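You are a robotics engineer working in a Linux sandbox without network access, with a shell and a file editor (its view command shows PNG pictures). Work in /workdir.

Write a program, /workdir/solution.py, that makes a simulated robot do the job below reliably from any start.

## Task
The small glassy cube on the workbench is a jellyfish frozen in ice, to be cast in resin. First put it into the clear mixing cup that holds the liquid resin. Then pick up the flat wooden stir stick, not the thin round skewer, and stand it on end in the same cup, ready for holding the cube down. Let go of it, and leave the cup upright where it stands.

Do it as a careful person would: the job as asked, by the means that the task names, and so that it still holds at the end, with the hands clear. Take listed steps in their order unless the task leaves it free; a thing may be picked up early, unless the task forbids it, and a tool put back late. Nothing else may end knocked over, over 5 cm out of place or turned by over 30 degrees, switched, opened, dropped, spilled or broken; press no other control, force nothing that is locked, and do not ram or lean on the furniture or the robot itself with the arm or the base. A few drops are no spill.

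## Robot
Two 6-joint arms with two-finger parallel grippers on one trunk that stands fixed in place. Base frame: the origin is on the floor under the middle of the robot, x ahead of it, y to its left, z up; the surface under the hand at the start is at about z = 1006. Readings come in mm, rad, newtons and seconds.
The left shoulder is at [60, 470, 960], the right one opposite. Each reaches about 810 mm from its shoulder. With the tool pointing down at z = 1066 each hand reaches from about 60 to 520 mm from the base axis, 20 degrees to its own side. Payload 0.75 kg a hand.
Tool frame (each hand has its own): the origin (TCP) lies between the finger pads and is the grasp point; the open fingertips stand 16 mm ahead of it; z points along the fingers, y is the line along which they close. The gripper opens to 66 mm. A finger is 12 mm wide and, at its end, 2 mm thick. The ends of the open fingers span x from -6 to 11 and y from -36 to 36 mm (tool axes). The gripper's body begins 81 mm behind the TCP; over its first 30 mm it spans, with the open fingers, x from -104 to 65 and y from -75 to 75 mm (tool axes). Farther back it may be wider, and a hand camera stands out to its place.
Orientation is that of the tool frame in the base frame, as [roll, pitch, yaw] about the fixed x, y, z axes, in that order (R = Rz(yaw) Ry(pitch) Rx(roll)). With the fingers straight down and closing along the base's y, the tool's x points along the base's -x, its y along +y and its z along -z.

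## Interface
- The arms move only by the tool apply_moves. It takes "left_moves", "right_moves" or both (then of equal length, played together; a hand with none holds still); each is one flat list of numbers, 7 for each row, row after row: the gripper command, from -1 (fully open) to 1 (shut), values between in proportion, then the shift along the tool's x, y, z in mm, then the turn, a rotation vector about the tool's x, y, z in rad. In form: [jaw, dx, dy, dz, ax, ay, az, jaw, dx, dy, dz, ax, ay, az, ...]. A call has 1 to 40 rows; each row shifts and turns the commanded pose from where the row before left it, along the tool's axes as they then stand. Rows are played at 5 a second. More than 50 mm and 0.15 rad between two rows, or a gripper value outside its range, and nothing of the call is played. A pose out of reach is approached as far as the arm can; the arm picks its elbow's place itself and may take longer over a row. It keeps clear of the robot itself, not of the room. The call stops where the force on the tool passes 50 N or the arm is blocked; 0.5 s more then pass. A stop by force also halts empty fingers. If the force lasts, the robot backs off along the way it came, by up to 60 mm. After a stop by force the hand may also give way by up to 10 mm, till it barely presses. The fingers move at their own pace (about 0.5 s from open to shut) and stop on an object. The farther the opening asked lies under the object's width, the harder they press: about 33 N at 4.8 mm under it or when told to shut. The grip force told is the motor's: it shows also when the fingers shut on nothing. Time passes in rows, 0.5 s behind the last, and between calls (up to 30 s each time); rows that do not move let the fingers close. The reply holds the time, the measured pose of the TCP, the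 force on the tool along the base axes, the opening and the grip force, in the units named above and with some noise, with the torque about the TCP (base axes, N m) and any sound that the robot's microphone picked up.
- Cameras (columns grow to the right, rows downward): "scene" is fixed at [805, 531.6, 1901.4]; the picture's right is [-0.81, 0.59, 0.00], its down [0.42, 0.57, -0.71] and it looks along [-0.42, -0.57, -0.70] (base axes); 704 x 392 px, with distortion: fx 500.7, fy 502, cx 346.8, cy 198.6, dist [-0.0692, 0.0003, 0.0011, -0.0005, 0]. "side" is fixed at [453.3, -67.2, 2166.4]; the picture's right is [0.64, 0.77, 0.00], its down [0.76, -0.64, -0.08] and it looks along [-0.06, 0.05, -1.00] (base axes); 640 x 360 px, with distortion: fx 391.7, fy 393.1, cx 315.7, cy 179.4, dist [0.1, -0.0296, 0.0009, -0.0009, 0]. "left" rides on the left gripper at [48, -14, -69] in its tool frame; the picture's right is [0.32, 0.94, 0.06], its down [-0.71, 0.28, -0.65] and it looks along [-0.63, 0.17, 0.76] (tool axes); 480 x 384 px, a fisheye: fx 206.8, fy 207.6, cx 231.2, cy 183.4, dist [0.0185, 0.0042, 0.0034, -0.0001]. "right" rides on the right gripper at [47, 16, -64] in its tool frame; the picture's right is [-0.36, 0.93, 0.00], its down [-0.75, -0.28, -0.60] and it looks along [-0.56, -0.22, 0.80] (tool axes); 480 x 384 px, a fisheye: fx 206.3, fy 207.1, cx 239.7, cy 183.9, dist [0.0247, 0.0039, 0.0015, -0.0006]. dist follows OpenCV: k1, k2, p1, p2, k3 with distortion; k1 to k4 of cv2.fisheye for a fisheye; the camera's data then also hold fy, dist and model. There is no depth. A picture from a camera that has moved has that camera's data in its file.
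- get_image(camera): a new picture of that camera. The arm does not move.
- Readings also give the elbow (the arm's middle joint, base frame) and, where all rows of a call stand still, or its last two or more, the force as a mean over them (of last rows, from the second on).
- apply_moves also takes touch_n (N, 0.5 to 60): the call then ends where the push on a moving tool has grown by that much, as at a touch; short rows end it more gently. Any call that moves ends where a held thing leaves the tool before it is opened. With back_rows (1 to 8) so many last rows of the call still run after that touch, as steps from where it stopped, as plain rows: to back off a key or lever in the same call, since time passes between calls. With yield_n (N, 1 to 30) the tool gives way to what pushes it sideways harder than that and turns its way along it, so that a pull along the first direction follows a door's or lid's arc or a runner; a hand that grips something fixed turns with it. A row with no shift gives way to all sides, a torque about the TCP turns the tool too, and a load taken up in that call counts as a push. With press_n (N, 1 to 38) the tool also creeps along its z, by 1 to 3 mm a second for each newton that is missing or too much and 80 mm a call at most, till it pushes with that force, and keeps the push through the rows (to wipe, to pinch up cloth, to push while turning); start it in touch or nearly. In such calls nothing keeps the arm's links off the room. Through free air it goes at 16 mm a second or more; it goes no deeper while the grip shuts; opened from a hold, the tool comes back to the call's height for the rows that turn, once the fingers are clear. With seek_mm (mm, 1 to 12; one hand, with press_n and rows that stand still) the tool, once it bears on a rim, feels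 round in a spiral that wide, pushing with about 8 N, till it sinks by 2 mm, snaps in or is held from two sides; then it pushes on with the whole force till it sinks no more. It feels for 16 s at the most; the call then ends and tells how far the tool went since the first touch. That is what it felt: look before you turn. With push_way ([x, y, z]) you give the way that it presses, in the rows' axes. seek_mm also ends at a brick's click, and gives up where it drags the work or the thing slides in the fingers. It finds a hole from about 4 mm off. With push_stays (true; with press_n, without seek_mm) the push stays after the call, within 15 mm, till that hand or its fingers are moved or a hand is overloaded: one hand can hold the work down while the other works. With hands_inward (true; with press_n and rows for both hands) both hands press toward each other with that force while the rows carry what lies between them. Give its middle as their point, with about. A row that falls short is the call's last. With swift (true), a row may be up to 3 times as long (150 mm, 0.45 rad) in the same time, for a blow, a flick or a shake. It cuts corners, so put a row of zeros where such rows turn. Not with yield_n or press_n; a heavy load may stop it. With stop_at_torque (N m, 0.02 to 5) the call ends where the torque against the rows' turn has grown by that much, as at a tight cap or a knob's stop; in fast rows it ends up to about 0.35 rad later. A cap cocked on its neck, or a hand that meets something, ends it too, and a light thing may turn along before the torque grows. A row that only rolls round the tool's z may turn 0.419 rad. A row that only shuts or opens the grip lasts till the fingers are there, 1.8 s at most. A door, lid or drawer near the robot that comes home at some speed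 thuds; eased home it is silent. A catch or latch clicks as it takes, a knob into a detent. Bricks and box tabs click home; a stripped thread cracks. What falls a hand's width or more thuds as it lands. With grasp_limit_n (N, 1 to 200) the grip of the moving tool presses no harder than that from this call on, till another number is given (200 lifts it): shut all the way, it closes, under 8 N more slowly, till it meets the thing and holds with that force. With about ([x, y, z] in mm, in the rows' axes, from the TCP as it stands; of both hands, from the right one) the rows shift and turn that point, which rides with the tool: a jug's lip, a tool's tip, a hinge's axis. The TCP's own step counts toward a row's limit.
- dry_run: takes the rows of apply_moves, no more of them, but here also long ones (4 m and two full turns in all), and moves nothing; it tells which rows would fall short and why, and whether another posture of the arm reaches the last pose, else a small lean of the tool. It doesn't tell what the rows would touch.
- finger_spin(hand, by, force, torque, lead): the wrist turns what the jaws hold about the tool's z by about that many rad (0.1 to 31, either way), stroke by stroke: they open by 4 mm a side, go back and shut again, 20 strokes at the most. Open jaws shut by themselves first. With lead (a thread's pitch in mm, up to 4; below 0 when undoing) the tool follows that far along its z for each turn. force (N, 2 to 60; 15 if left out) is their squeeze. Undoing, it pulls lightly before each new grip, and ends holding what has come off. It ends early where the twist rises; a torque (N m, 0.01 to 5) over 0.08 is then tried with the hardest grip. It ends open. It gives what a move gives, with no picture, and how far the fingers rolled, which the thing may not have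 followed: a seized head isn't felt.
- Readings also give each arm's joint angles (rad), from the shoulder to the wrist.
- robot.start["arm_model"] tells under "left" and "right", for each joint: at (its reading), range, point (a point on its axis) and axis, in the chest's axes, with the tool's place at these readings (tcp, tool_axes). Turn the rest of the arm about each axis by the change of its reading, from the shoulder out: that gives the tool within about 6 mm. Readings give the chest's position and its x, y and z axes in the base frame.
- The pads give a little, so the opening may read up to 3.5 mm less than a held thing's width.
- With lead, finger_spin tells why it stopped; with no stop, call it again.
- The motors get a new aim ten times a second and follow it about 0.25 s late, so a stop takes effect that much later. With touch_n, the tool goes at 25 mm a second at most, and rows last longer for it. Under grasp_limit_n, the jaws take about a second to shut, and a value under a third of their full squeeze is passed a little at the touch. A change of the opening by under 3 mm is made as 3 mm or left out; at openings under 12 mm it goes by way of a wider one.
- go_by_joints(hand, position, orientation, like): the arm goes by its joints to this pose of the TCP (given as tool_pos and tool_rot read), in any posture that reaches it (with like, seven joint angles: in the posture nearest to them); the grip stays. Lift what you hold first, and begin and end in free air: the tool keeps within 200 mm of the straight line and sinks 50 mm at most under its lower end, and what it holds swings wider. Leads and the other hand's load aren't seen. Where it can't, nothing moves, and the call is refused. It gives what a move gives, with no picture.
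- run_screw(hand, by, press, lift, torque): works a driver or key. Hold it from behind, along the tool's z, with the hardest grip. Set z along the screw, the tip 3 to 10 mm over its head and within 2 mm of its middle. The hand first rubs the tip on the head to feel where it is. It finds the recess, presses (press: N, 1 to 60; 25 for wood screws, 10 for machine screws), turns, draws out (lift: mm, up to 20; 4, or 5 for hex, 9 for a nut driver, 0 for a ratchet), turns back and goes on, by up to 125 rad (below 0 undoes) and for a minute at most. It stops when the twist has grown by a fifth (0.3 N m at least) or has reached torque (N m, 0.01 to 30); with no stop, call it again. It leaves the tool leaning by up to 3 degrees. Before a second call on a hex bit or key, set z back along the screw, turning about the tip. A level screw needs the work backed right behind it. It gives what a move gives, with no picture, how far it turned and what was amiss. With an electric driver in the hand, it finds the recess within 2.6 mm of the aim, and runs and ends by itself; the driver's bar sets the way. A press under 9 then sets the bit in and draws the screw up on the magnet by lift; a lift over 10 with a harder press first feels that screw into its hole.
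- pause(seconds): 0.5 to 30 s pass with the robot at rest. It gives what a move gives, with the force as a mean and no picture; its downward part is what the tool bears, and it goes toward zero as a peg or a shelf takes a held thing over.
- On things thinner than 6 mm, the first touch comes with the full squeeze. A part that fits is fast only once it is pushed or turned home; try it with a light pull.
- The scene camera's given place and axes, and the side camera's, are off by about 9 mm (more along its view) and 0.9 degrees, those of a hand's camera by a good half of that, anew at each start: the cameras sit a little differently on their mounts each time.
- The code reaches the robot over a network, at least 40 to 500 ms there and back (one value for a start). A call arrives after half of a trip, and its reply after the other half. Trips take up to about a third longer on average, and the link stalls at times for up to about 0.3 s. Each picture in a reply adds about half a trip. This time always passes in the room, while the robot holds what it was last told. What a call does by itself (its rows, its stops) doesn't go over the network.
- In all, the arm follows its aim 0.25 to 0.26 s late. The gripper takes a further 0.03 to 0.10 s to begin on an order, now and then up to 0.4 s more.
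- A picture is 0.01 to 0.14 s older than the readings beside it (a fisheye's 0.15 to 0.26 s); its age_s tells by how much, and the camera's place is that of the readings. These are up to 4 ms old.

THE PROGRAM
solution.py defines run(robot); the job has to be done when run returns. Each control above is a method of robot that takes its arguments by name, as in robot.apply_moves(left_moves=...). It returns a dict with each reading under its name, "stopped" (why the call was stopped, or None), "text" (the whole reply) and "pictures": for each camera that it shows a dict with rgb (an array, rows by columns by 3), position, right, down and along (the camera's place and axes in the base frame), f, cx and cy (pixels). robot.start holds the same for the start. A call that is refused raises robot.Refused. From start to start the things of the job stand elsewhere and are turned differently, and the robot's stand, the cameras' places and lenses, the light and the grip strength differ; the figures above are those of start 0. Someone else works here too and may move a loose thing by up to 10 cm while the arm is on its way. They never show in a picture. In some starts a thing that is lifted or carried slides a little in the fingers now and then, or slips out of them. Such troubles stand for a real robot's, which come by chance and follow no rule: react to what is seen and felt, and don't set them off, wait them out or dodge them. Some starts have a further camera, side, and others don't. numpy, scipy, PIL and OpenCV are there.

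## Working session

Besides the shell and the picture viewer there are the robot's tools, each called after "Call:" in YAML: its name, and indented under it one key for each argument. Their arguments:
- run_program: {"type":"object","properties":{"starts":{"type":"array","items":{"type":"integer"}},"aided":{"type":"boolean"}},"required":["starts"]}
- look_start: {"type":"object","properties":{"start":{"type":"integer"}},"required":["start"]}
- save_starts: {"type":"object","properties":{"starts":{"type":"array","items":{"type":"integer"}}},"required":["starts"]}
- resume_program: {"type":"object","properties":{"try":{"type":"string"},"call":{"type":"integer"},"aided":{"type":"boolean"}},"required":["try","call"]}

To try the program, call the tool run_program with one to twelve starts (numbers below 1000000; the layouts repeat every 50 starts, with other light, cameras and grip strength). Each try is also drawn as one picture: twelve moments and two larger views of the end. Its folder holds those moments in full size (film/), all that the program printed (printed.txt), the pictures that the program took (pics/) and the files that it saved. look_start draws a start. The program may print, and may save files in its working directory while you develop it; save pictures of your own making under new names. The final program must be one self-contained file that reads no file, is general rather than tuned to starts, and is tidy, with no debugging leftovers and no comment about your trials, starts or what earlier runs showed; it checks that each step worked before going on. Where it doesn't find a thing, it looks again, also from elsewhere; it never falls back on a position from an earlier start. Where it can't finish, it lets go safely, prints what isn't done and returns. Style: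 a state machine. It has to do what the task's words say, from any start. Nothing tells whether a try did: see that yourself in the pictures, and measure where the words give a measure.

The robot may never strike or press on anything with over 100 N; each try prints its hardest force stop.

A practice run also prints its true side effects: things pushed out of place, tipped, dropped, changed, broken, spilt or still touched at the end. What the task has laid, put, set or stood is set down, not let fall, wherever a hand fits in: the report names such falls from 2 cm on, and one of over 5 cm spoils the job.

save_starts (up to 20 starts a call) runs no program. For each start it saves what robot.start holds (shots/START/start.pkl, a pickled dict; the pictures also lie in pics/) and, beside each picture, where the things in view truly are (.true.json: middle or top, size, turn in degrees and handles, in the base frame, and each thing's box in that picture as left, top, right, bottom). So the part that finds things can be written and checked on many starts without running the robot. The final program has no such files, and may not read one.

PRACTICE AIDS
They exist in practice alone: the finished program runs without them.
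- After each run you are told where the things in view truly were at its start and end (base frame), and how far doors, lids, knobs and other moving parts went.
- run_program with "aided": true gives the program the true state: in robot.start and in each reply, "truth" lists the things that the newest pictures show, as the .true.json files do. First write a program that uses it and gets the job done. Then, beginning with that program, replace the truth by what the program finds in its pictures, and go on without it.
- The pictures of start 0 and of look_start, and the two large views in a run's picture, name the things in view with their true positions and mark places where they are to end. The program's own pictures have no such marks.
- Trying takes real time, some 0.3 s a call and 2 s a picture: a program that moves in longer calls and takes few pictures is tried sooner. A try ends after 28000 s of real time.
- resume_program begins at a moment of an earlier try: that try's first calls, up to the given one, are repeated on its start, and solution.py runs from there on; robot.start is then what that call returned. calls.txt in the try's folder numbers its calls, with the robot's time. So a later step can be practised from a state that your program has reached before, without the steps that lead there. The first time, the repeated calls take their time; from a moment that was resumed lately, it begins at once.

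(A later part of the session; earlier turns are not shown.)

```bash
cd /workdir && cat src/a_base.py src/b_arm.py src/c0_shapes.py
```

```text
"""Put the ice cube into the cup of resin, then stand the stir stick in the same cup.

A small segmentation network outlines the things in each picture. A Kalman filter fits
their shapes, the bench's height and the errors of the cameras and hands to these
outlines. A state machine (class Job) plans, moves and checks each step with that estimate.
Lengths are in mm, angles in rad, and poses are 4 x 4 matrices in the base frame.
"""
import base64
import copy
import enum
import io
import itertools
import zlib
from collections import namedtuple

import cv2
import numpy as np
from scipy import linalg, ndimage
from scipy.spatial.transform import Rotation

UP = np.array([0.0, 0.0, 1.0])
FULL_OPENING = 66.0
PAD_GIVE = 1.3                               # by how much less than its width a held thing reads
FRICTION = 11.0                              # N; the joints' friction reads as less than this
FINGERTIP = np.array([4.3, 0.0, 16.0])       # middle of the fingers' ends, tool frame
FINGERTIP_EDGE = np.array([9.2, 0.0, 16.0])  # their edge on the side of the hand camera


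class StepFailed(Exception):
    """A step did not work out; the state machine looks again and starts it anew."""


def cheapest(options):
    """Of tuples that begin with a cost, the one with the least; None if there are none."""
    return min(options, key=lambda option: option[0], default=None)


# ---------------------------------------------------------------- geometry

def unit(v):
    return v / np.maximum(np.linalg.norm(v, axis=-1, keepdims=True), 1e-9)


def heading_of(v):
    return np.arctan2(v[1], v[0])


def level(heading):
    """The horizontal unit vector with this heading."""
    return np.array([np.cos(heading), np.sin(heading), 0.0])


def turn(rotvec):
    return cv2.Rodrigues(np.array(rotvec, float))[0]


def turn_between(a, b):
    """The rotation vector that takes pose a to pose b, in a's axes."""
    return Rotation.from_matrix(a[:3, :3].T @ b[:3, :3]).as_rotvec()


def separation(a, b):
    """How far apart two poses are; a turn counts by the way it moves a point 100 mm off."""
    return np.linalg.norm((a - b)[:3, 3]) + 100 * np.linalg.norm(turn_between(a, b))


def frame(position, axes=np.eye(3)):
    pose = np.eye(4)
    pose[:3, :3], pose[:3, 3] = axes, position
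    return pose


def shifted(pose, shift):
    return frame(pose[:3, 3] + shift, pose[:3, :3])


def displaced(pose, motion):
    """The pose after a shift and a turn about its own origin, both given in base axes."""
    return frame(pose[:3, 3] + motion[:3], turn(motion[3:]) @ pose[:3, :3])


def motion_between(a, b):
    """The motion by which pose a is displaced to pose b."""
    return np.r_[(b - a)[:3, 3], a[:3, :3] @ turn_between(a, b)]


def transform(pose, points):
    return points @ pose[:3, :3].T + pose[:3, 3]


def camera_pose(picture):
    axes = np.transpose([picture["right"], picture["down"], picture["along"]])
    return frame(picture["position"], Rotation.from_matrix(axes).as_matrix())


def tool_axes(heading, tilt):
    """Fingers down, then swung out by tilt toward the heading; the camera is underneath."""
    return turn(heading * UP) @ turn([0, np.pi - tilt, 0])


def eased(count):
    """Fractions of a move: about count even steps, with a gentle start and end."""
    steps = np.r_[0.3, 0.65, np.ones(max(count - 2, 0)), 0.7, 0.35] if count > 1 else np.ones(1)
    return np.cumsum(steps) / steps.sum()


def box_points(low, high, spacing):
    """Points on the surface of a box."""
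    axes = [np.linspace(a, b, int(np.ceil((b - a) / spacing)) + 1) for a, b in zip(low, high)]
    grid = np.stack(np.meshgrid(*axes), -1).reshape(-1, 3)
    return grid[((grid == low) | (grid == high)).any(1)]


def level_grid(low, high, spacing):
    """The points of a grid at z = 0, indexed by x and then by y."""
    x, y = np.mgrid[low[0]:high[0]:spacing, low[1]:high[1]:spacing]
    return np.dstack([x, y, np.zeros(x.shape)])


def distance_to_segment(points, a, b):
    along = np.clip((points - a) @ (b - a) / ((b - a) @ (b - a)), 0, 1)
    return np.linalg.norm(points - a - along[:, None] * (b - a), axis=1)


# ---------------------------------------------------------------- arms

class Arm:
    """One arm: its kinematics, its shape and its moves.

    Poses given to it are true poses. They differ from what the motors read by the
    `offsets` of the joints and by a remaining `error`, a shift and a rotation vector.
    """

    HOUSING = np.vstack([box_points((-27, -75, -103), (30, 75, -75), 20),
                         box_points((-104, -21, -140), (-55, 21, -97), 22),
                         box_points((-35, -35, -230), (35, 35, -125), 35)])
    LEAD_DOWN, LEAD_UP = -0.003, -0.022   # the shoulder sticks while its command leads it by less

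    def __init__(self, robot, name):
        self.robot, self.name = robot, name
        start = robot.start
        model = start["arm_model"][name]
        shoulder, elbow, wrist = (np.array(model["point"][i]) for i in (1, 3, 5))
        upper = elbow - shoulder
        self.shoulder = shoulder + start["chest position"]
        self.side = np.sign(self.shoulder[1])
        self.links = np.linalg.norm([upper, wrist - elbow, model["tcp"] - wrist], axis=1)
        outward = np.cross(model["axis"][1], UP)
        self.crank = np.arctan2(upper @ outward, upper[2]) - model["at"][1]
        self.low, self.high = np.array(model["range"])[[0, 1, 3, 4, 5, 6]].T
        self.low[4] = 0.1   # the wrist stays bent one way, clear of its singularity
        self.offsets, self.error = np.zeros(6), np.zeros(6)
        self.jaw = -1.0
        self.take(start)
        self.aim = self.reading
        self.bracket = np.linalg.solve(self.reading, camera_pose(start["pictures"][name]))

    def take(self, reply):
        """Note the arm's readings."""
        position, angles, self.opening, force, moment = (
            reply[f"{self.name}_{key}"]
            for key in ("tool_pos", "tool_rot", "gripper_width", "wrist_force", "moment"))
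        self.reading = frame(position, Rotation.from_euler("xyz", angles).as_matrix())
        self.joints, _ = self.inverse(self.reading)
        self.jacobian = self.slopes(self.joints)
        # The upward push on the hand that would account for the torque at the shoulder.
        torque = np.r_[force, 1e3 * np.array(moment)] @ self.jacobian[:, 1]
        self.support = torque / min(self.jacobian[2, 1], -100.0)

    # ---- kinematics

    def elbow(self, joints):
        pitch = joints[1] + self.crank
        return self.shoulder + self.links[0] * (np.sin(pitch) * level(joints[0]) + np.cos(pitch) * UP)

    def forward(self, joints):
        forearm = turn(joints[0] * UP) @ turn([0, joints[1] + joints[2], 0])
        axes = forearm @ turn(joints[3] * UP) @ turn([0, joints[4], 0]) @ turn(joints[5] * UP)
        return frame(self.elbow(joints) + self.links[1] * forearm[:, 2] + self.links[2] * axes[:, 2], axes)

    def inverse(self, pose):
        """The joints that give this pose, and how much reach is left there."""
        upper, fore, hand = self.links
        wrist = pose[:3, 3] - hand * pose[:3, 2] - self.shoulder
        spare = upper + fore - np.linalg.norm(wrist)
        span = upper + fore - min(max(spare, 2.0), 500.0)
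        pitch = np.arctan2(np.hypot(*wrist[:2]), wrist[2])
        first = pitch - np.arccos((upper ** 2 + span ** 2 - fore ** 2) / (2 * upper * span))
        second = pitch + np.arccos((fore ** 2 + span ** 2 - upper ** 2) / (2 * fore * span))
        rest = (turn(heading_of(wrist) * UP) @ turn([0, second, 0])).T @ pose[:3, :3]
        return np.array([heading_of(wrist), first - self.crank, second - first + self.crank,
                         heading_of(rest[:, 2]), np.arctan2(np.hypot(*rest[:2, 2]), rest[2, 2]),
                         np.arctan2(rest[2, 1], -rest[2, 0])]), spare

    def slopes(self, joints):
        """How the hand shifts and turns with each joint."""
        pose, elbow = self.forward(joints), self.elbow(joints)
        wrist = pose[:3, 3] - self.links[2] * pose[:3, 2]
        hinge = np.cross(UP, level(joints[0]))
        bend = pose[:3, :3] @ level(np.pi / 2 - joints[5])
        axes = np.array([UP, hinge, hinge, unit(wrist - elbow), bend, pose[:3, 2]])
        levers = pose[:3, 3] - [self.shoulder, self.shoulder, elbow, wrist, wrist, wrist]
        return np.c_[np.cross(axes, levers), axes].T

    def calibrate(self, offsets, pose):
        """Take over the joints' offsets and the true pose that goes with the present reading."""
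        self.offsets = offsets
        self.error = motion_between(self.forward(self.joints + offsets), pose)

    def pose_at(self, joints):
        return displaced(self.forward(joints + self.offsets), self.error)

    @property
    def pose(self):
        return self.pose_at(self.joints)

    def joints_for(self, pose, margin=1.0):
        """The joints' readings at a true pose, or None if it is too near the end of the arm's range."""
        joints, spare = self.inverse(displaced(pose, -self.error))
        joints -= self.offsets
        room = np.minimum(joints - self.low, self.high - joints).min()
        return joints if spare > 3 + 9 * margin and room > 0.02 + 0.07 * margin else None

    def hand_points(self, opening=FULL_OPENING):
        """Points on the hand's surface in the tool frame."""
        back = np.r_[0:65:8, 73, 91]
        edges = np.interp(back, [0, 73], [-0.7, -26.5]), np.interp(back, [0, 73], [9.2, 24.5])
        outside = opening / 2 + np.interp(back, [0, 64, 75], [2, 30, 26.5])
        fingers = [np.c_[x, sign * outside, FINGERTIP[2] - back]
                   for x in (*edges, np.mean(edges, 0)) for sign in (-1, 1)]
        camera = self.bracket[:3, 3] + 12 * unit(box_points(-np.ones(3), np.ones(3), 1))
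        return np.vstack([*fingers, self.HOUSING, camera])

    # ---- moves

    def play(self, aims, **options):
        """Send the commanded pose through these poses, a row for each."""
        for first in range(0, len(aims), 40):
            rows, last = [], self.aim
            for aim in aims[first:first + 40]:
                rows += [self.jaw, *last[:3, :3].T @ (aim - last)[:3, 3], *turn_between(last, aim)]
                last = aim
            reply = self.robot.apply_moves(**{self.name + "_moves": [float(v) for v in rows]}, **options)
            self.take(reply)
            self.aim = self.reading if reply["stopped"] else last
            if reply["stopped"]:
                raise StepFailed(reply["stopped"])

    def straight(self, goal, step):
        """Move the commanded pose to goal along a line, as far as the joints allow."""
        motion = motion_between(self.aim, goal)
        distance, angle = np.linalg.norm(motion.reshape(2, 3), axis=1)
        count = int(max(distance / step, angle / min(step / 120, 0.08))) + 1
        path = [self.inverse(displaced(self.aim, part * motion))[0] for part in eased(count)]
        self.play([self.forward(np.clip(joints, self.low + 0.01, self.high - 0.01)) for joints in path])

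    def line(self, pose, step=25.0):
        self.straight(self.forward(self.joints_for(pose, margin=-np.inf)), step)

    def nudge(self, shift, step=8.0):
        self.straight(shifted(self.aim, shift), step)

    def close_in(self, pose, step=10.0):
        """Move by what still separates the hand from pose, whatever the joints' lag."""
        joints = self.joints_for(pose, margin=-np.inf)
        wanted, lead = np.array([joints[1], self.inverse(self.aim)[0][1]]) - self.joints[1]
        if abs(wanted) > 0.002:
            joints[1] += max(self.LEAD_DOWN - lead, 0) if wanted > 0 else min(self.LEAD_UP - lead, 0)
        goal = self.forward(joints)
        lag = (self.aim - self.reading)[:3, 3]
        lag *= min(1.0, 35.0 / max(np.linalg.norm(lag), 1.0))
        twist = np.clip(turn_between(self.reading, self.aim), -0.05, 0.05)
        self.straight(frame(goal[:3, 3] + lag, goal[:3, :3] @ turn(twist)), step)

    def creep(self, pose):
        """Go to pose along a line in short stages, making up for the joints' lag at each."""
        start = self.pose
        for part in np.linspace(0, 1, int(separation(start, pose) / 18) + 2)[1:]:
            self.close_in(displaced(start, part * motion_between(start, pose)))

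    def settle(self, pose, across, height):
        """Correct the hand's place until it is this near to pose."""
        for _ in range(5):
            miss = (pose - self.pose)[:3, 3]
            askew = np.linalg.norm(turn_between(self.pose, pose))
            if np.hypot(*miss[:2]) < across and abs(miss[2]) < height and askew < across / 60:
                break
            self.close_in(pose)

    def touch_down(self, pose):
        """Lower the hand toward pose in small steps until the bench pushes back, then ease the push."""
        for _ in range(20):
            miss = (pose - self.pose)[:3, 3]
            held_up = (self.reading - self.aim)[2, 3] > 22
            if held_up or self.support > FRICTION * (1.0 if miss[2] > -4 else 1.3):
                break
            self.nudge(np.r_[0.6 * miss[:2] * (miss[2] < -5), min(miss[2] + 10, -3)])
        if abs(self.pose[2, 3] - pose[2, 3]) > 12:
            raise StepFailed(f"the {self.name} hand does not feel the bench where it should be")
        for _ in range(5):
            if self.support > 0.65 * FRICTION:
                self.nudge(2 * UP)

    def wipe(self, stroke):
        """Move level along the bench in short stages, keeping up a light push on it."""
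        goal = self.pose[:3, 3] + stroke
        for _ in range(20):
            rest = (goal - self.pose[:3, 3]) * [1, 1, 0]
            if np.linalg.norm(rest) < 4:
                break
            relief = np.clip((self.support - 1.2 * FRICTION) / 2, -3, 3)
            self.nudge(min(np.linalg.norm(rest), 8) * unit(rest) + relief * UP)

    def lift_off(self):
        """Raise the hand just clear of the bench."""
        start = self.reading[2, 3]
        for _ in range(10):
            if self.reading[2, 3] < start + 1.5:
                self.nudge(3.5 * UP)

    def open_to(self, opening):
        self.jaw = float(np.clip(1 - 2 * opening / FULL_OPENING, -1, 1))
        self.play([self.aim])

    def shut(self):
        """Close with a rising force, so that nothing is flicked away."""
        self.jaw = 1.0
        for force in (4, 7.5, 10, 14, 200):
            self.play([self.aim], grasp_limit_n=force)


# ---------------------------------------------------------------- things

# Usual sizes (length, width, height); the filter finds how far the real ones differ.
USUAL_SIZE = {"cube": np.array([47.0, 47.0, 39.0]), "stick": np.array([205.0, 22.6, 3.4]),
              "cup": np.array([98.0, 98.0, 129.5]), "tin": np.array([77.5, 77.5, 113.0])}
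TAPER = {"cup": 0.84, "tin": 1.0}   # foot's width over rim's width
FLOATING_HEIGHT = 0.63              # of the floating cube's middle, as a share of the cup's height
CUP_WALL = 2.0
CUP_FLOOR = 3.0


def ring(radius, z, count=28):
    angles = np.arange(count) * 2 * np.pi / count
    return np.c_[radius * np.cos(angles), radius * np.sin(angles), np.full(count, z)]


def rounded_box(radii):
    """Corners of a unit box whose edges are rounded by these radii along x, y and z."""
    arc = unit(np.array(list(itertools.product((0, 1), repeat=3))[1:], float))
    corner = np.unique(0.5 - np.array(radii) * (1 - arc), axis=0)
    return np.vstack([corner * signs for signs in itertools.product((-1, 1), repeat=3)])


# The convex bodies that the network outlines, as fractions of their thing's size.
SHAPES = {"cube": rounded_box([0.12, 0.12, 0.085]),
          "stick": rounded_box([0.02, 0.18, 0.0]),
          "cup": np.vstack([ring(0.425, -0.49), ring(0.51, 0.495)]),
          "mouth": ring(0.51, 0.495),
          "tin": np.vstack([ring(0.5, -0.5), ring(0.5, 0.5)])}


def finger_wedge(opening, sign):
    """Corners of the last 40 mm of a finger, in the tool frame."""
    tip = itertools.product((-0.7, 9.2), (0.0, 1.9), [16.0])
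    back = itertools.product((-14.8, 17.2), (3.9, 19.3), [-24.0])
    return (np.array([*tip, *back]) + [0, opening / 2, 0]) * [1, sign, 1]
```

```bash
cd /workdir && cat src/c1_view.py src/c2_scene.py
```

```text
# ---------------------------------------------------------------- pictures

class Lens:
    """A camera's model. Points are in the camera's frame: right, down, along."""

    def __init__(self, picture):
        self.focal = np.array([picture["f"], picture.get("fy", picture["f"])])
        self.centre = np.array([picture["cx"], picture["cy"]])
        self.distortion = picture.get("dist", np.zeros(5))
        self.fisheye = picture.get("model") == "fisheye"
        self.extent = np.array(picture["rgb"].shape[1::-1])

    def project(self, points):
        if self.fisheye:
            radius = np.hypot(points[:, 0], points[:, 1]) + 1e-9
            angle = np.arctan2(radius, points[:, 2])
            gain = np.polyval([*self.distortion[::-1], 1], np.minimum(angle, 1.5) ** 2)
            return points[:, :2] * (angle * gain / radius)[:, None] * self.focal + self.centre
        k1, k2, p1, p2, k3 = self.distortion
        flat = np.clip(points[:, :2] / np.maximum(points[:, 2:], 1), -5, 5)
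        square = np.minimum((flat ** 2).sum(1), 1.5)
        gain = np.polyval([k3, k2, k1, 1], square) + 2 * flat @ [p2, p1]
        return (flat * gain[:, None] + np.outer(square, [p2, p1])) * self.focal + self.centre

    def outline(self, points, spacing=3.0):
        """Weights that mix a convex body's corners into points all round its silhouette."""
        rays, nearness = unit(points), 1 / np.linalg.norm(points, axis=1)
        axis = unit(rays.mean(0))
        for _ in range(12):
            widest = rays[np.argmin(rays @ axis)]
            if widest @ axis > 0.15:
                break
            axis = unit(axis + 0.15 * widest)
        right = unit(np.array([axis[2], 0, -axis[0]]))
        flat = rays @ np.c_[right, np.cross(axis, right)] / np.maximum(rays @ axis, 0.02)[:, None]
        hull = cv2.convexHull(np.float32(100 * flat), returnPoints=False).ravel()
        hull = np.r_[hull, hull[0]]
        marks = np.r_[0, np.cumsum(np.linalg.norm(np.diff(rays[hull], axis=0), axis=1))]
        count = int(np.clip(marks[-1] * self.focal[0] / spacing, 16, 160))
        along = np.interp((np.arange(count) + 0.5) / count * marks[-1], marks, np.arange(len(hull)))
        weights = np.zeros((count, len(points)))
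        weights[np.arange(count), hull[along.astype(int)]] = 1 - along % 1
        weights[np.arange(count), hull[along.astype(int) + 1]] += along % 1
        return weights * nearness / (weights @ nearness)[:, None]


def outward_normals(pixels):
    tangents = np.roll(pixels, -1, 0) - np.roll(pixels, 1, 0)
    return unit(tangents[:, ::-1] * [1, -1])


def differ(first, second):
    """Whether two grey pictures differ by more than their grain."""
    change = first - second
    usual, large = np.percentile(np.abs(change - np.median(change)), [50, 99.5])
    return large > 6 * usual + 0.7


class Segmenter:
    """A small U-Net. For each channel it gives a mask at half the picture's resolution.

    The things' masks are whole silhouettes, grown by MARGIN; "mouth" is the cup's opening;
    "hidden" is the robot and the fisheye's black border; "low" and "tall" are the
    footprints of other things, FOOTPRINT_HEIGHT above the bench.
    """

    CHANNELS = ("cube", "stick", "cup", "mouth", "tin", "hidden", "low", "tall")
    WIDTHS = (32, 32, 48, 48, 48)
    MARGIN = 1.0   # px
    FOOTPRINT_HEIGHT = 15.0

    def __init__(self):
        widths = self.WIDTHS
        chain = [12, *np.repeat(widths, 2), *widths[-3::-1], widths[0], len(self.CHANNELS)]
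        data, self.layers = io.BytesIO(zlib.decompress(base64.b64decode(WEIGHTS))), []
        for inputs, outputs in zip(chain, chain[1:]):
            scale, bias = np.frombuffer(data.read(8 * outputs), "<f4").reshape(2, outputs)
            kernel = np.frombuffer(data.read(9 * inputs * outputs), np.int8).reshape(3, 3, inputs, outputs)
            self.layers.append((kernel * scale, bias))

    def masks(self, rgb):
        layers = iter(self.layers)

        def convolve(x, least=0):
            kernel, bias = next(layers)
            padded = np.pad(x, ((1, 1), (1, 1), (0, 0)))
            return np.maximum(bias + sum(padded[i:i + len(x), j:j + x.shape[1]] @ kernel[i, j]
                                         for i, j in np.ndindex(3, 3)), least)

        def resize(x, factor):
            return cv2.resize(x, None, fx=factor, fy=factor)

        rows, columns, _ = rgb.shape
        x = np.pad(rgb, ((0, -rows % 32), (0, -columns % 32), (0, 0)))
        x = np.float32(1.5 * np.log(x / max(np.percentile(rgb[::4, ::4], 80), 20) + 0.2))
        x, skips = np.dstack([x[i::2, j::2] for i, j in np.ndindex(2, 2)]), []
        for _ in self.WIDTHS:
            x = convolve(resize(x, 0.5) if skips else x)
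            x = x + convolve(x)
            skips.append(x)
        for skip in skips[-2::-1]:
            x = convolve(resize(x, 2) + skip)
        chances = 1 / (1 + np.exp(-convolve(x, least=-20)[:rows // 2, :columns // 2]))
        return dict(zip(self.CHANNELS, cv2.split(chances)))


class View:
    """What the network sees in one picture. Positions in it are full-size pixels."""

    def __init__(self, camera, picture, masks):
        self.camera, self.lens, self.masks = camera, Lens(picture), masks
        self.pose = camera_pose(picture)
        masks["clear"] = np.float32(ndimage.binary_erosion(masks["hidden"] < 0.4, iterations=2))

    def read(self, channel, pixels):
        """A mask's values at a two-dimensional array of positions."""
        return cv2.remap(self.masks[channel], np.float32(pixels / 2 - 0.25), None, cv2.INTER_LINEAR)

    def has(self, channel):
        return (self.masks[channel] * self.masks["clear"]).max() > 0.5

    def shows(self, channel, pixels):
        return self.read(channel, pixels) * self.read("clear", pixels)

    def filled(self, outline, border=0):
        corners = (outline + 0.2 * outward_normals(outline)) / 2 - 0.25 + border
        canvas = np.zeros(np.add(self.masks["clear"].shape, 2 * border), np.float32)
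        return cv2.fillPoly(canvas, [np.int32(np.round(16 * corners))], 1.0, shift=4)

    def compare(self, channel, outline):
        """The share of a silhouette that is in clear view, and how well the mask overlaps that part."""
        expected = self.filled(outline) * self.masks["clear"]
        seen = self.masks[channel] * self.masks["clear"] * cv2.dilate(expected, np.ones((21, 21)))
        share = min(4 * expected.sum() / max(cv2.contourArea(np.float32(outline)), 60), 1.0)
        return share, np.minimum(expected, seen).sum() / max(np.maximum(expected, seen).sum(), 10)

    def best_shift(self, channel, outline, covariance, reach=24):
        """The shift that lays a silhouette on its mask, given how uncertain its position is."""
        gain = np.pad((2 * self.masks[channel] - 0.8) * self.masks["clear"], 2 * reach)
        template = self.filled(outline, reach)
        x, y, width, height = cv2.boundingRect(np.uint8(template))
        if width == 0:
            return np.zeros(2)
        score = cv2.matchTemplate(gain[y:y + height + 2 * reach, x:x + width + 2 * reach],
                                  template[y:y + height, x:x + width], cv2.TM_CCORR).ravel()
        shifts = 2.0 * np.mgrid[-reach:reach + 1, -reach:reach + 1][::-1].reshape(2, -1).T
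        oddness = (shifts @ np.linalg.inv(covariance + 4 * np.eye(2)) * shifts).sum(1)
        return shifts[np.argmax(score / max(score.max(), 10) - 0.02 * oddness)]

    def edges(self, channel, outline, normals, reach):
        """How far along each normal the mask's nearest edge lies (inf if none), and its steepness."""
        steps = np.arange(-reach, reach + 1.0)
        rays = outline[:, None] + (steps[:, None] + Segmenter.MARGIN) * normals[:, None]
        profile = self.read(channel, rays)
        drop = np.maximum(-np.diff(profile), 1e-3)
        crossed = (profile[:, :-1] >= 0.5) & (profile[:, 1:] < 0.5)
        if channel != "hidden":
            clear = self.read("clear", rays) > 0.9
            crossed &= clear[:, 1:] & clear[:, [reach]]
        offsets = np.where(crossed, steps[:-1] + (profile[:, :-1] - 0.5) / drop, np.inf)
        nearest = np.arange(len(outline)), np.abs(offsets).argmin(1)
        return offsets[nearest], drop[nearest]


# ---------------------------------------------------------------- estimation

Measurement = namedtuple("Measurement", "values slopes noise")   # values = slopes @ unknowns + noise
Outline = namedtuple("Outline", "channel pixels slopes usable pixels_per_mm")
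Fit = namedtuple("Fit", "filter measurement share overlap")
Blob = namedtuple("Blob", "votes middle heading")


class Filter:
    """A Kalman filter over named groups of unknowns."""

    def __init__(self, spreads):
        ends = np.cumsum([len(spread) for spread in spreads.values()])
        self.slots = dict(zip(spreads, np.split(np.arange(ends[-1]), ends)))
        self.mean = np.zeros(ends[-1])
        self.covariance = np.diag(np.concatenate(list(spreads.values())) ** 2.0)
        self.strain = 0.0     # how far the last update moved the mean, in squared deviations
        self.surprise = 0.0   # -2 log of the last measurement's likelihood

    def __getitem__(self, group):
        return self.mean[self.slots[group]]

    def __setitem__(self, group, values):
        self.mean[self.slots[group]] = values

    def copy(self):
        twin = copy.copy(self)
        twin.mean, twin.covariance = self.mean.copy(), self.covariance.copy()
        return twin

    def drift(self, group, spread, keep=1.0):
        """Keep this share of a group's values, and let them change by about spread."""
        slot = self.slots[group]
        self.mean[slot] *= keep
        self.covariance[slot] *= keep
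        self.covariance[:, slot] *= keep
        self.covariance[slot, slot] += np.square(spread)

    def linearise(self, function, groups):
        """The value of a function of the mean, and its slopes with respect to these groups."""
        value = function()
        slopes = np.zeros((*value.shape, len(self.mean)))
        for i in np.concatenate([self.slots[group] for group in groups]):
            if self.covariance[i, i] > 0:
                self.mean[i] += 1e-4
                slopes[..., i] = (function() - value) / 1e-4
                self.mean[i] -= 1e-4
        return value, slopes

    def updated(self, measurement):
        values, slopes, noise = measurement
        cross = slopes @ self.covariance
        root = np.linalg.cholesky(cross @ slopes.T + noise)
        white = linalg.solve_triangular(root, np.c_[values - slopes @ self.mean, cross], lower=True)
        miss, gain = white[:, 0], white[:, 1:]
        result = self.copy()
        result.mean += miss @ gain
        result.covariance -= gain.T @ gain
        result.strain = linalg.solve_triangular(root.T, miss) @ slopes @ (miss @ gain)
        result.surprise = miss @ miss + 2 * np.log(root.diagonal()).sum()
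        return result


class Clutter:
    """A map of the other things on the bench. Near, steep and recent views count most."""

    CELL = 4.0
    KINDS = {"low": (33.0, 0.0), "tall": (141.0, 7.0)}   # height, and margin round the footprint
    NOOK = cv2.getStructuringElement(cv2.MORPH_ELLIPSE, (7, 7))   # smaller gaps count as taken

    def __init__(self, low, high):
        self.grid = level_grid(low, high, self.CELL)
        self.weight = np.zeros(self.grid.shape[:2])
        self.votes = dict.fromkeys(self.KINDS, 0.0)
        self.room = dict.fromkeys(self.KINDS, self.weight + 200)   # signed distance to the footprints

    def add(self, view, pixels, eye):
        """Take in a view, given the cells' pixels in it and the camera's x, y and height over them."""
        weight = view.read("clear", pixels) * (1 - view.read("tin", pixels)) * (1 - view.read("cube", pixels))
        weight *= (400 * eye[2] / ((self.grid - eye) ** 2).sum(2)) ** 2
        keep = 1 - np.minimum(weight, 0.4)
        self.weight = keep * self.weight + weight
        for kind in self.KINDS:
            self.votes[kind] = keep * self.votes[kind] + weight * view.read(kind, pixels)
            taken = np.uint8(self.votes[kind] > 0.45 * self.weight + 0.02)
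            taken = cv2.morphologyEx(taken, cv2.MORPH_CLOSE, self.NOOK)
            outside, inside = (cv2.distanceTransform(cells, cv2.DIST_L2, 5) for cells in (1 - taken, taken))
            self.room[kind] = self.CELL * np.minimum(outside - inside + taken - 0.5, 50)

    def distance(self, points, bench):
        """How far each point is from the nearest of these things; below zero inside one."""
        cells = (points - self.grid[0, 0]).T[:2] / self.CELL
        gaps = []
        for kind, (height, margin) in self.KINDS.items():
            aside = ndimage.map_coordinates(self.room[kind], cells, order=1, cval=200) - margin
            gaps.append(np.maximum(aside, points[:, 2] - bench - height))
        return np.min(gaps, axis=0)


class Scene:
    """What is known about the bench, the things, the cameras and the hands.

    A thing's place is "bench", "cup", the name of the hand that holds it, or None while it
    is not found. Its unknowns, like those of a camera or a hand, are a shift and a rotation
    vector; the spreads below are given in that order.
    """

    CAMERA_ERROR = np.array([5.0, 5.0, 9.5, 0.009, 0.009, 0.009])
    JOINT_OFFSETS = np.array([0.014, 0.008, 0.008, 0.045, 0.022, 0.03])
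    HAND_ERROR = np.array([3.2, 3.2, 3.2, 0.014, 0.014, 0.014])   # beyond what the offsets explain
    CREPT = np.array([0.8, 0.8, 0, 0, 0, 0.01])                   # on the bench, from look to look
    PUSHED = np.array([40.0, 40.0, 0, 0, 0, 0.4])                 # on the bench, all at once
    PROPPED = np.array([0, 0, 6.0, 0.06, 0.06, 0])                # after a fall, by what it lies on
    SLID = np.array([7.0, 0.5, 7.0, 0.02, 0.25, 0.03])            # between the fingers, all at once
    MOST_STRAIN = 40.0

    def __init__(self, arms, cameras):
        self.arms = arms
        spreads = {"bench": [40.0], "scale": [0.05]}
        for name in USUAL_SIZE:
            spreads.update({name: np.zeros(6), name + " size": [0.012, 0.012, 0.015]})
        for name in cameras:
            spreads[name + " camera"] = (0.65 if name in arms else 1.0) * self.CAMERA_ERROR
        for name in arms:
            spreads.update({name: self.HAND_ERROR, name + " joints": self.JOINT_OFFSETS})
        self.filter = Filter(spreads)
        self.filter["bench"] = min(arm.reading[2, 3] for arm in arms.values()) - 150
        self.last_joints = {name: arm.joints for name, arm in arms.items()}
        # The joints' offsets turn a hand in any posture, but shift it only as it leaves the first one.
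        self.zeroed = {name: np.r_[arm.jacobian[:3], np.zeros((3, 6))] for name, arm in arms.items()}
        shoulders = np.array([arm.shoulder[:2] for arm in arms.values()])
        self.clutter = Clutter(shoulders.min(0) + [60, -400], shoulders.max(0) + [850, 400])
        self.place, self.axes = dict.fromkeys(USUAL_SIZE), {}
< truncated lines 298-313 >
...(arm.jacobian - self.zeroed[name]) @ self.filter[name + " joints"]
        return displaced(arm.reading, motion + self.filter[name])

    def camera(self, view):
        arm = self.arms.get(view.camera)
        given = self.hand(arm.name) @ arm.bracket if arm else view.pose
        return given @ displaced(np.eye(4), self.filter[view.camera + " camera"])

    def held(self, name):
        """A thing's pose against its place, such as the hand that holds it."""
        unknowns = self.filter[name]
        return frame(unknowns[:3], np.eye(3) if name in TAPER else turn(unknowns[3:]) @ self.axes[name])

    def pose(self, name):
        if self.place[name] in self.arms:
            return self.hand(self.place[name]) @ self.held(name)
        return shifted(self.held(name), (self.bench + self.size(name)[2] / 2) * UP)

    def on_bench(self, points):
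        """Whether the bench is known to be under all these points."""
        hull = cv2.convexHull(np.float32(self.spots))
        return all(cv2.pointPolygonTest(hull, (x, y), True) > -15 for x, y, _ in points)

    # ---- what happens between looks

    def put(self, name, place, pose, spread):
        """Start anew with a thing's pose, given against its place."""
        self.place[name], self.axes[name] = place, pose[:3, :3]
        self.filter.drift(name, spread, keep=0)
        self.filter[name] = np.r_[pose[:3, 3], 0, 0, 0]

    def grip(self, name, arm):
        """The fingers have shut on a thing, and so squared and centred it."""
        held = np.linalg.solve(self.hand(arm.name), self.pose(name))
        side = held[:3, np.abs(held[1, :3]).argmax()]
        axes = turn(np.cross(side, [0, np.sign(side[1]), 0])) @ held[:3, :3]
        self.put(name, arm.name, frame(held[:3, 3] * [1, 0, 1], axes), [2.5, 0.8, 2.5, 0.04, 0.1, 0.04])

    def release(self, name):
        """The fingers let go of a thing inside the cup."""
        self.place[name] = "cup"
        self.released.add(name)

    def lose(self, name):
        """A thing has left the fingers by itself; the cube may now lie on any face."""
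        self.place[name] = None
        self.fallen.add(name)
        if name == "cube":
            self.filter.drift("cube size", 0.1)

    def let_time_pass(self):
        for name, arm in self.arms.items():
            change = min(0.14 + 0.35 * np.linalg.norm(arm.joints - self.last_joints[name]), 0.8)
            self.filter.drift(name, change * self.HAND_ERROR, keep=np.sqrt(1 - change ** 2))
            self.last_joints[name] = arm.joints
        self.filter.drift("bench", 0.3)
        for name, place in self.place.items():
            self.filter.drift(name, 0.15 * self.SLID if place in self.arms else self.CREPT)
            self.filter.drift(name + " size", 0.002)

    # ---- fitting shapes to masks

    def pixels(self, view, points):
        local = transform(np.linalg.inv(self.camera(view)), points.reshape(-1, 3))
        return view.lens.project(local).reshape(*points.shape[:-1], 2)

    def silhouette(self, view, name):
        corners = SHAPES[name] * self.size(name)
        local = transform(np.linalg.solve(self.camera(view), self.pose(name)), corners)
        return view.lens.project(view.lens.outline(local) @ local)

    def outlines(self, view, name):
        """Where a thing, or the view's own "fingers", should show, and how that depends on the unknowns."""
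        groups, lens = {view.camera + " camera"}, view.lens
        if name == "fingers":
            bodies = [("hidden", finger_wedge(self.arms[view.camera].opening, sign)) for sign in (-1, 1)]
        else:
            bodies = [(part, SHAPES[part]) for part in (("cup", "mouth") if name == "cup" else (name,))]
            groups |= {"bench", "scale", name, name + " size"}
            groups |= {hand + part for hand in self.arms for part in ("", " joints")
                       if hand in (view.camera, self.place[name])}

        def to_camera():
            body = self.hand(view.camera) if name == "fingers" else self.pose(name) * [*self.size(name), 1]
            return np.linalg.solve(self.camera(view), body)

        matrix, slopes = self.filter.linearise(to_camera, groups)
        for channel, corners in bodies:
            local = lens.outline(transform(matrix, corners)) @ corners
            points = transform(matrix, local)
            pixels = lens.project(points)
            per_mm = 100 * np.stack([lens.project(points + step) - pixels for step in np.eye(3) / 100], -1)
            usable = local[:, 2] > (-10 if name == "fingers" else -np.inf)
            yield Outline(channel, pixels, per_mm @ (local @ slopes[:3, :3] + slopes[:3, 3:]).swapaxes(0, 1),
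                          usable, lens.focal[0] / np.linalg.norm(points, axis=1))

    def rough_measurement(self, view, name):
        """The shift of a thing's whole silhouette onto its mask."""
        outline = next(self.outlines(view, name))
        slopes = np.average(outline.slopes, axis=0, weights=view.read("clear", outline.pixels[None])[0] + 1e-3)
        shift = view.best_shift(name, outline.pixels, slopes @ self.filter.covariance @ slopes.T)
        return Measurement(shift + slopes @ self.filter.mean, slopes, np.eye(2))

    def edge_measurement(self, view, name, reach):
        """The distances from a thing's outlines to the edges of its masks, up to reach pixels."""
        parts = []
        for outline in self.outlines(view, name):
            normals = outward_normals(outline.pixels)
            offsets, steepness = view.edges(outline.channel, outline.pixels, normals, reach)
            errors = np.hypot(0.13 / steepness, 0.3 * outline.pixels_per_mm) * np.hypot(1, 3 * offsets / reach)
            rows = np.c_[offsets, errors, normals, np.einsum("ni,nij->nj", normals, outline.slopes)]
            parts.append(rows[np.isfinite(offsets) & outline.usable])
        offsets, errors, normals, slopes = np.split(np.vstack(parts), [1, 2, 4], axis=1)
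        if len(offsets) < 6:
            return None
        # Neighbouring points err alike, and a whole mask may be a little shifted, swollen or shrunk.
        noise = np.diag(errors[:, 0] ** 2) * max(len(offsets) / 16, 1) + 0.1 * (normals @ normals.T + 1)
        return Measurement(offsets[:, 0] + slopes @ self.filter.mean, slopes, noise)

    def align(self, view, name, prior):
        """Fit a thing to one view, starting from prior; the estimate itself stays as it is."""
        estimate, self.filter = self.filter, prior
        if name != "fingers":
            self.filter = prior.updated(self.rough_measurement(view, name))
        share = overlap = 0.0
        for reach in (20, 12, 7, 4, 4):
            measurement = self.edge_measurement(view, name, reach)
            self.filter = prior.updated(measurement) if measurement else prior
        if measurement and name != "fingers":
            share, overlap = view.compare(name, self.silhouette(view, name))
        fit, self.filter = Fit(self.filter, measurement, share, overlap), estimate
        return fit

    # ---- finding and following things

    def blob(self, views, name, grid):
        """The strongest sign of a thing on a grid over the bench; each view has one vote."""
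        _, width, height = self.size(name)
        points = grid + (self.bench + height / 2) * UP
        votes = sum(view.shows(name, self.pixels(view, points)) for view in views)
        votes = cv2.GaussianBlur(votes, (0, 0), 0.2 * width / np.linalg.norm(grid[1, 0] - grid[0, 0]))
        labels, _ = ndimage.label(votes >= 0.6 * votes.max(), np.ones((3, 3)))
        cells = grid[labels == labels.flat[votes.argmax()]]
        spread = cells - cells.mean(0)
        return Blob(votes.max(), cells.mean(0), heading_of(np.linalg.eigh(spread.T @ spread)[1][:, 2]))

    def guess_bench(self, views):
        """Take the height at which the views agree best on where the things are."""
        heights = min(arm.reading[2, 3] for arm in self.arms.values()) - np.arange(150, 650, 12.0)
        votes = []
        for height in heights:
            self.filter["bench"] = height
            votes.append(sum(self.blob(views, name, self.clutter.grid[::3, ::3]).votes for name in USUAL_SIZE))
        self.filter["bench"] = heights[np.argmax(ndimage.gaussian_filter1d(votes, 1.5))]

    def votes_in_cup(self, views, name):
        """How many views show the cube afloat in the cup, or the stick rising steeply out of it."""
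        width, _, height = self.size("cup")
        if name == "cube":
            probes = (ring(1, 0, 8) * np.c_[[0, 10, 20]][:, None]).reshape(-1, 1, 3) + ring(5, 0, 4)
            probes = np.vstack([probes + (FLOATING_HEIGHT + rise) * height * UP for rise in (-0.15, -0.05, 0.05)])
        else:
            feet = np.vstack([ring(share * width, 0, 8) for share in (0.1, 0.35)])
            ways = unit(ring(0.47 * width, height, 48)[:, None] - feet)
            lengths = np.linspace(0.7, 0.95, 6) * self.size("stick")[0]
            probes = (feet[:, None] + lengths[:, None] * ways[:, :, None]).reshape(-1, len(lengths), 3)
        probes = probes + self.pose("cup")[:3, 3] - height / 2 * UP
        return sum(view.shows(name, self.pixels(view, probes)).mean(1) for view in views).max()

    def jolts(self, view, name):
        """Guesses at how a thing has moved, if it has."""
        if self.place[name] in self.arms:
            return [np.array([0, 0, 0, 0, pitch, 0]) for pitch in (0, -0.3, 0.3)]
        spot = self.held(name)[:3, 3]
        blob = self.blob([view], name, spot + level_grid((-200, -200), (200, 200), 5))
        askew = (blob.heading - heading_of(self.held(name)[:, 0]) + np.pi / 2) % np.pi - np.pi / 2
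        angles = {"cube": (-0.5, 0.5), "stick": (askew,)}.get(name, (0,))
        return [np.r_[blob.middle - spot, angle * UP] for angle in angles if blob.votes > 0.4]

    def agreement(self, views, name):
        """Each view that shows the thing where it is thought to be adds to this; each that should, but doesn't, takes away."""
        matches = [view.compare(name, self.silhouette(view, name)) for view in views]
        return sum(share * (overlap - 0.3) for share, overlap in matches)

    def refine(self, views, name):
        """Update the estimate by each view that shows the thing about where it was. Tells whether any does."""
        before = self.filter
        for view in views:
            fit = self.align(view, name, self.filter)
            if fit.overlap > 0.45 and fit.filter.strain < self.MOST_STRAIN:
                self.filter = fit.filter
        return self.filter is not before

    def jump(self, view, name, evidence):
        """Let the thing move all at once, if the view gives this much evidence for it. Tells whether it does."""
        steady, fits = self.filter, []
        for jolt in self.jolts(view, name):
            loose = steady.copy()
            loose.drift(name, self.SLID if self.place[name] in self.arms else self.PUSHED)
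            loose[name] += jolt
            fits.append(self.align(view, name, loose))
        fit = max(fits, key=lambda fit: fit.overlap, default=None)
        if (fit and fit.share > 0.35 and fit.overlap > 0.6
                and steady.updated(fit.measurement).surprise > fit.filter.surprise + evidence):
            self.filter = fit.filter
        return self.filter is not steady

    def track(self, views, name, evidence):
        """Take the thing as having stayed or moved, whichever suits the views better. Tells whether it shows."""
        before, options = self.filter, []
        showing = [view for view in views if view.has(name)]
        if self.refine(showing, name):
            options.append((0.02 - self.agreement(views, name), self.filter))
        for view in showing:
            self.filter = before
            if self.jump(view, name, evidence):
                self.refine([other for other in showing if other is not view], name)
                options.append((-self.agreement(views, name), self.filter))
        self.filter = cheapest(options)[1] if options else before
        return bool(options)

    def fit_on_bench(self, views, name, blob):
        """Take the thing to lie at the blob, if its shape fits there. A fallen stick may stand on its edge."""
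        before, size, fallen = self.filter, self.size(name), name == "stick" and name in self.fallen
        options = [(-0.3, before)]
        for extent in (size, size[[0, 2, 1]]) if fallen else (size,):
            self.filter = before.copy()
            self.filter[name + " size"] += np.log(extent / size)
            self.put(name, "bench", frame(blob.middle, turn(blob.heading * UP)),
                     self.PUSHED + fallen * self.PROPPED)
            if self.track(views, name, -np.inf):
                options.append((-self.agreement(views, name), self.filter))
        _, self.filter = cheapest(options)
        if self.filter is before:
            self.place[name] = None

    def discover(self, views, name):
        """Look for a thing all over the bench and in the cup. Tells whether it is found."""
        blob, self.place[name] = self.blob(views, name, self.clutter.grid), None
        needed = max(blob.votes + 0.25, 0.75 if name in self.released else 1.5)
        if self.place["cup"] and name not in TAPER and self.votes_in_cup(views, name) > needed:
            self.place[name] = "cup"
        elif blob.votes > 0.6:
            self.fit_on_bench(views, name, blob)
        return bool(self.place[name])

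    def follow(self, views, name):
        """Track a thing, and look for it anew if it is gone. Tells whether it shows."""
        if self.place[name]:
            shows = self.track(views, name, evidence=12)
            if self.place[name] in self.arms or self.agreement(views, name) > -0.2:
                return shows
        return self.discover(views, name)

    def observe(self, views):
        """Update everything by pictures of one moment, and tell which things they show."""
        self.let_time_pass()
        for view in views:
            if view.camera in self.arms and view.camera not in self.place.values():
                fit = self.align(view, "fingers", self.filter)
                if fit.filter.strain < self.MOST_STRAIN:
                    self.filter = fit.filter
        if not self.spots:
            self.guess_bench(views)
        shown = [name for name in ("tin", "cup", "cube", "stick")
                 if self.place[name] != "cup" and self.follow(views, name)]
        for name in shown:
            if self.place[name] == "bench":
                self.spots.extend(transform(self.pose(name), SHAPES[name] * self.size(name))[:, :2])
        plane = (self.bench + Segmenter.FOOTPRINT_HEIGHT) * UP
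        for view in views:
            self.clutter.add(view, self.pixels(view, self.clutter.grid + plane), self.camera(view)[:3, 3] - plane)
        for name, arm in self.arms.items():
            arm.calibrate(self.filter[name + " joints"], self.hand(name))
        return shown
```

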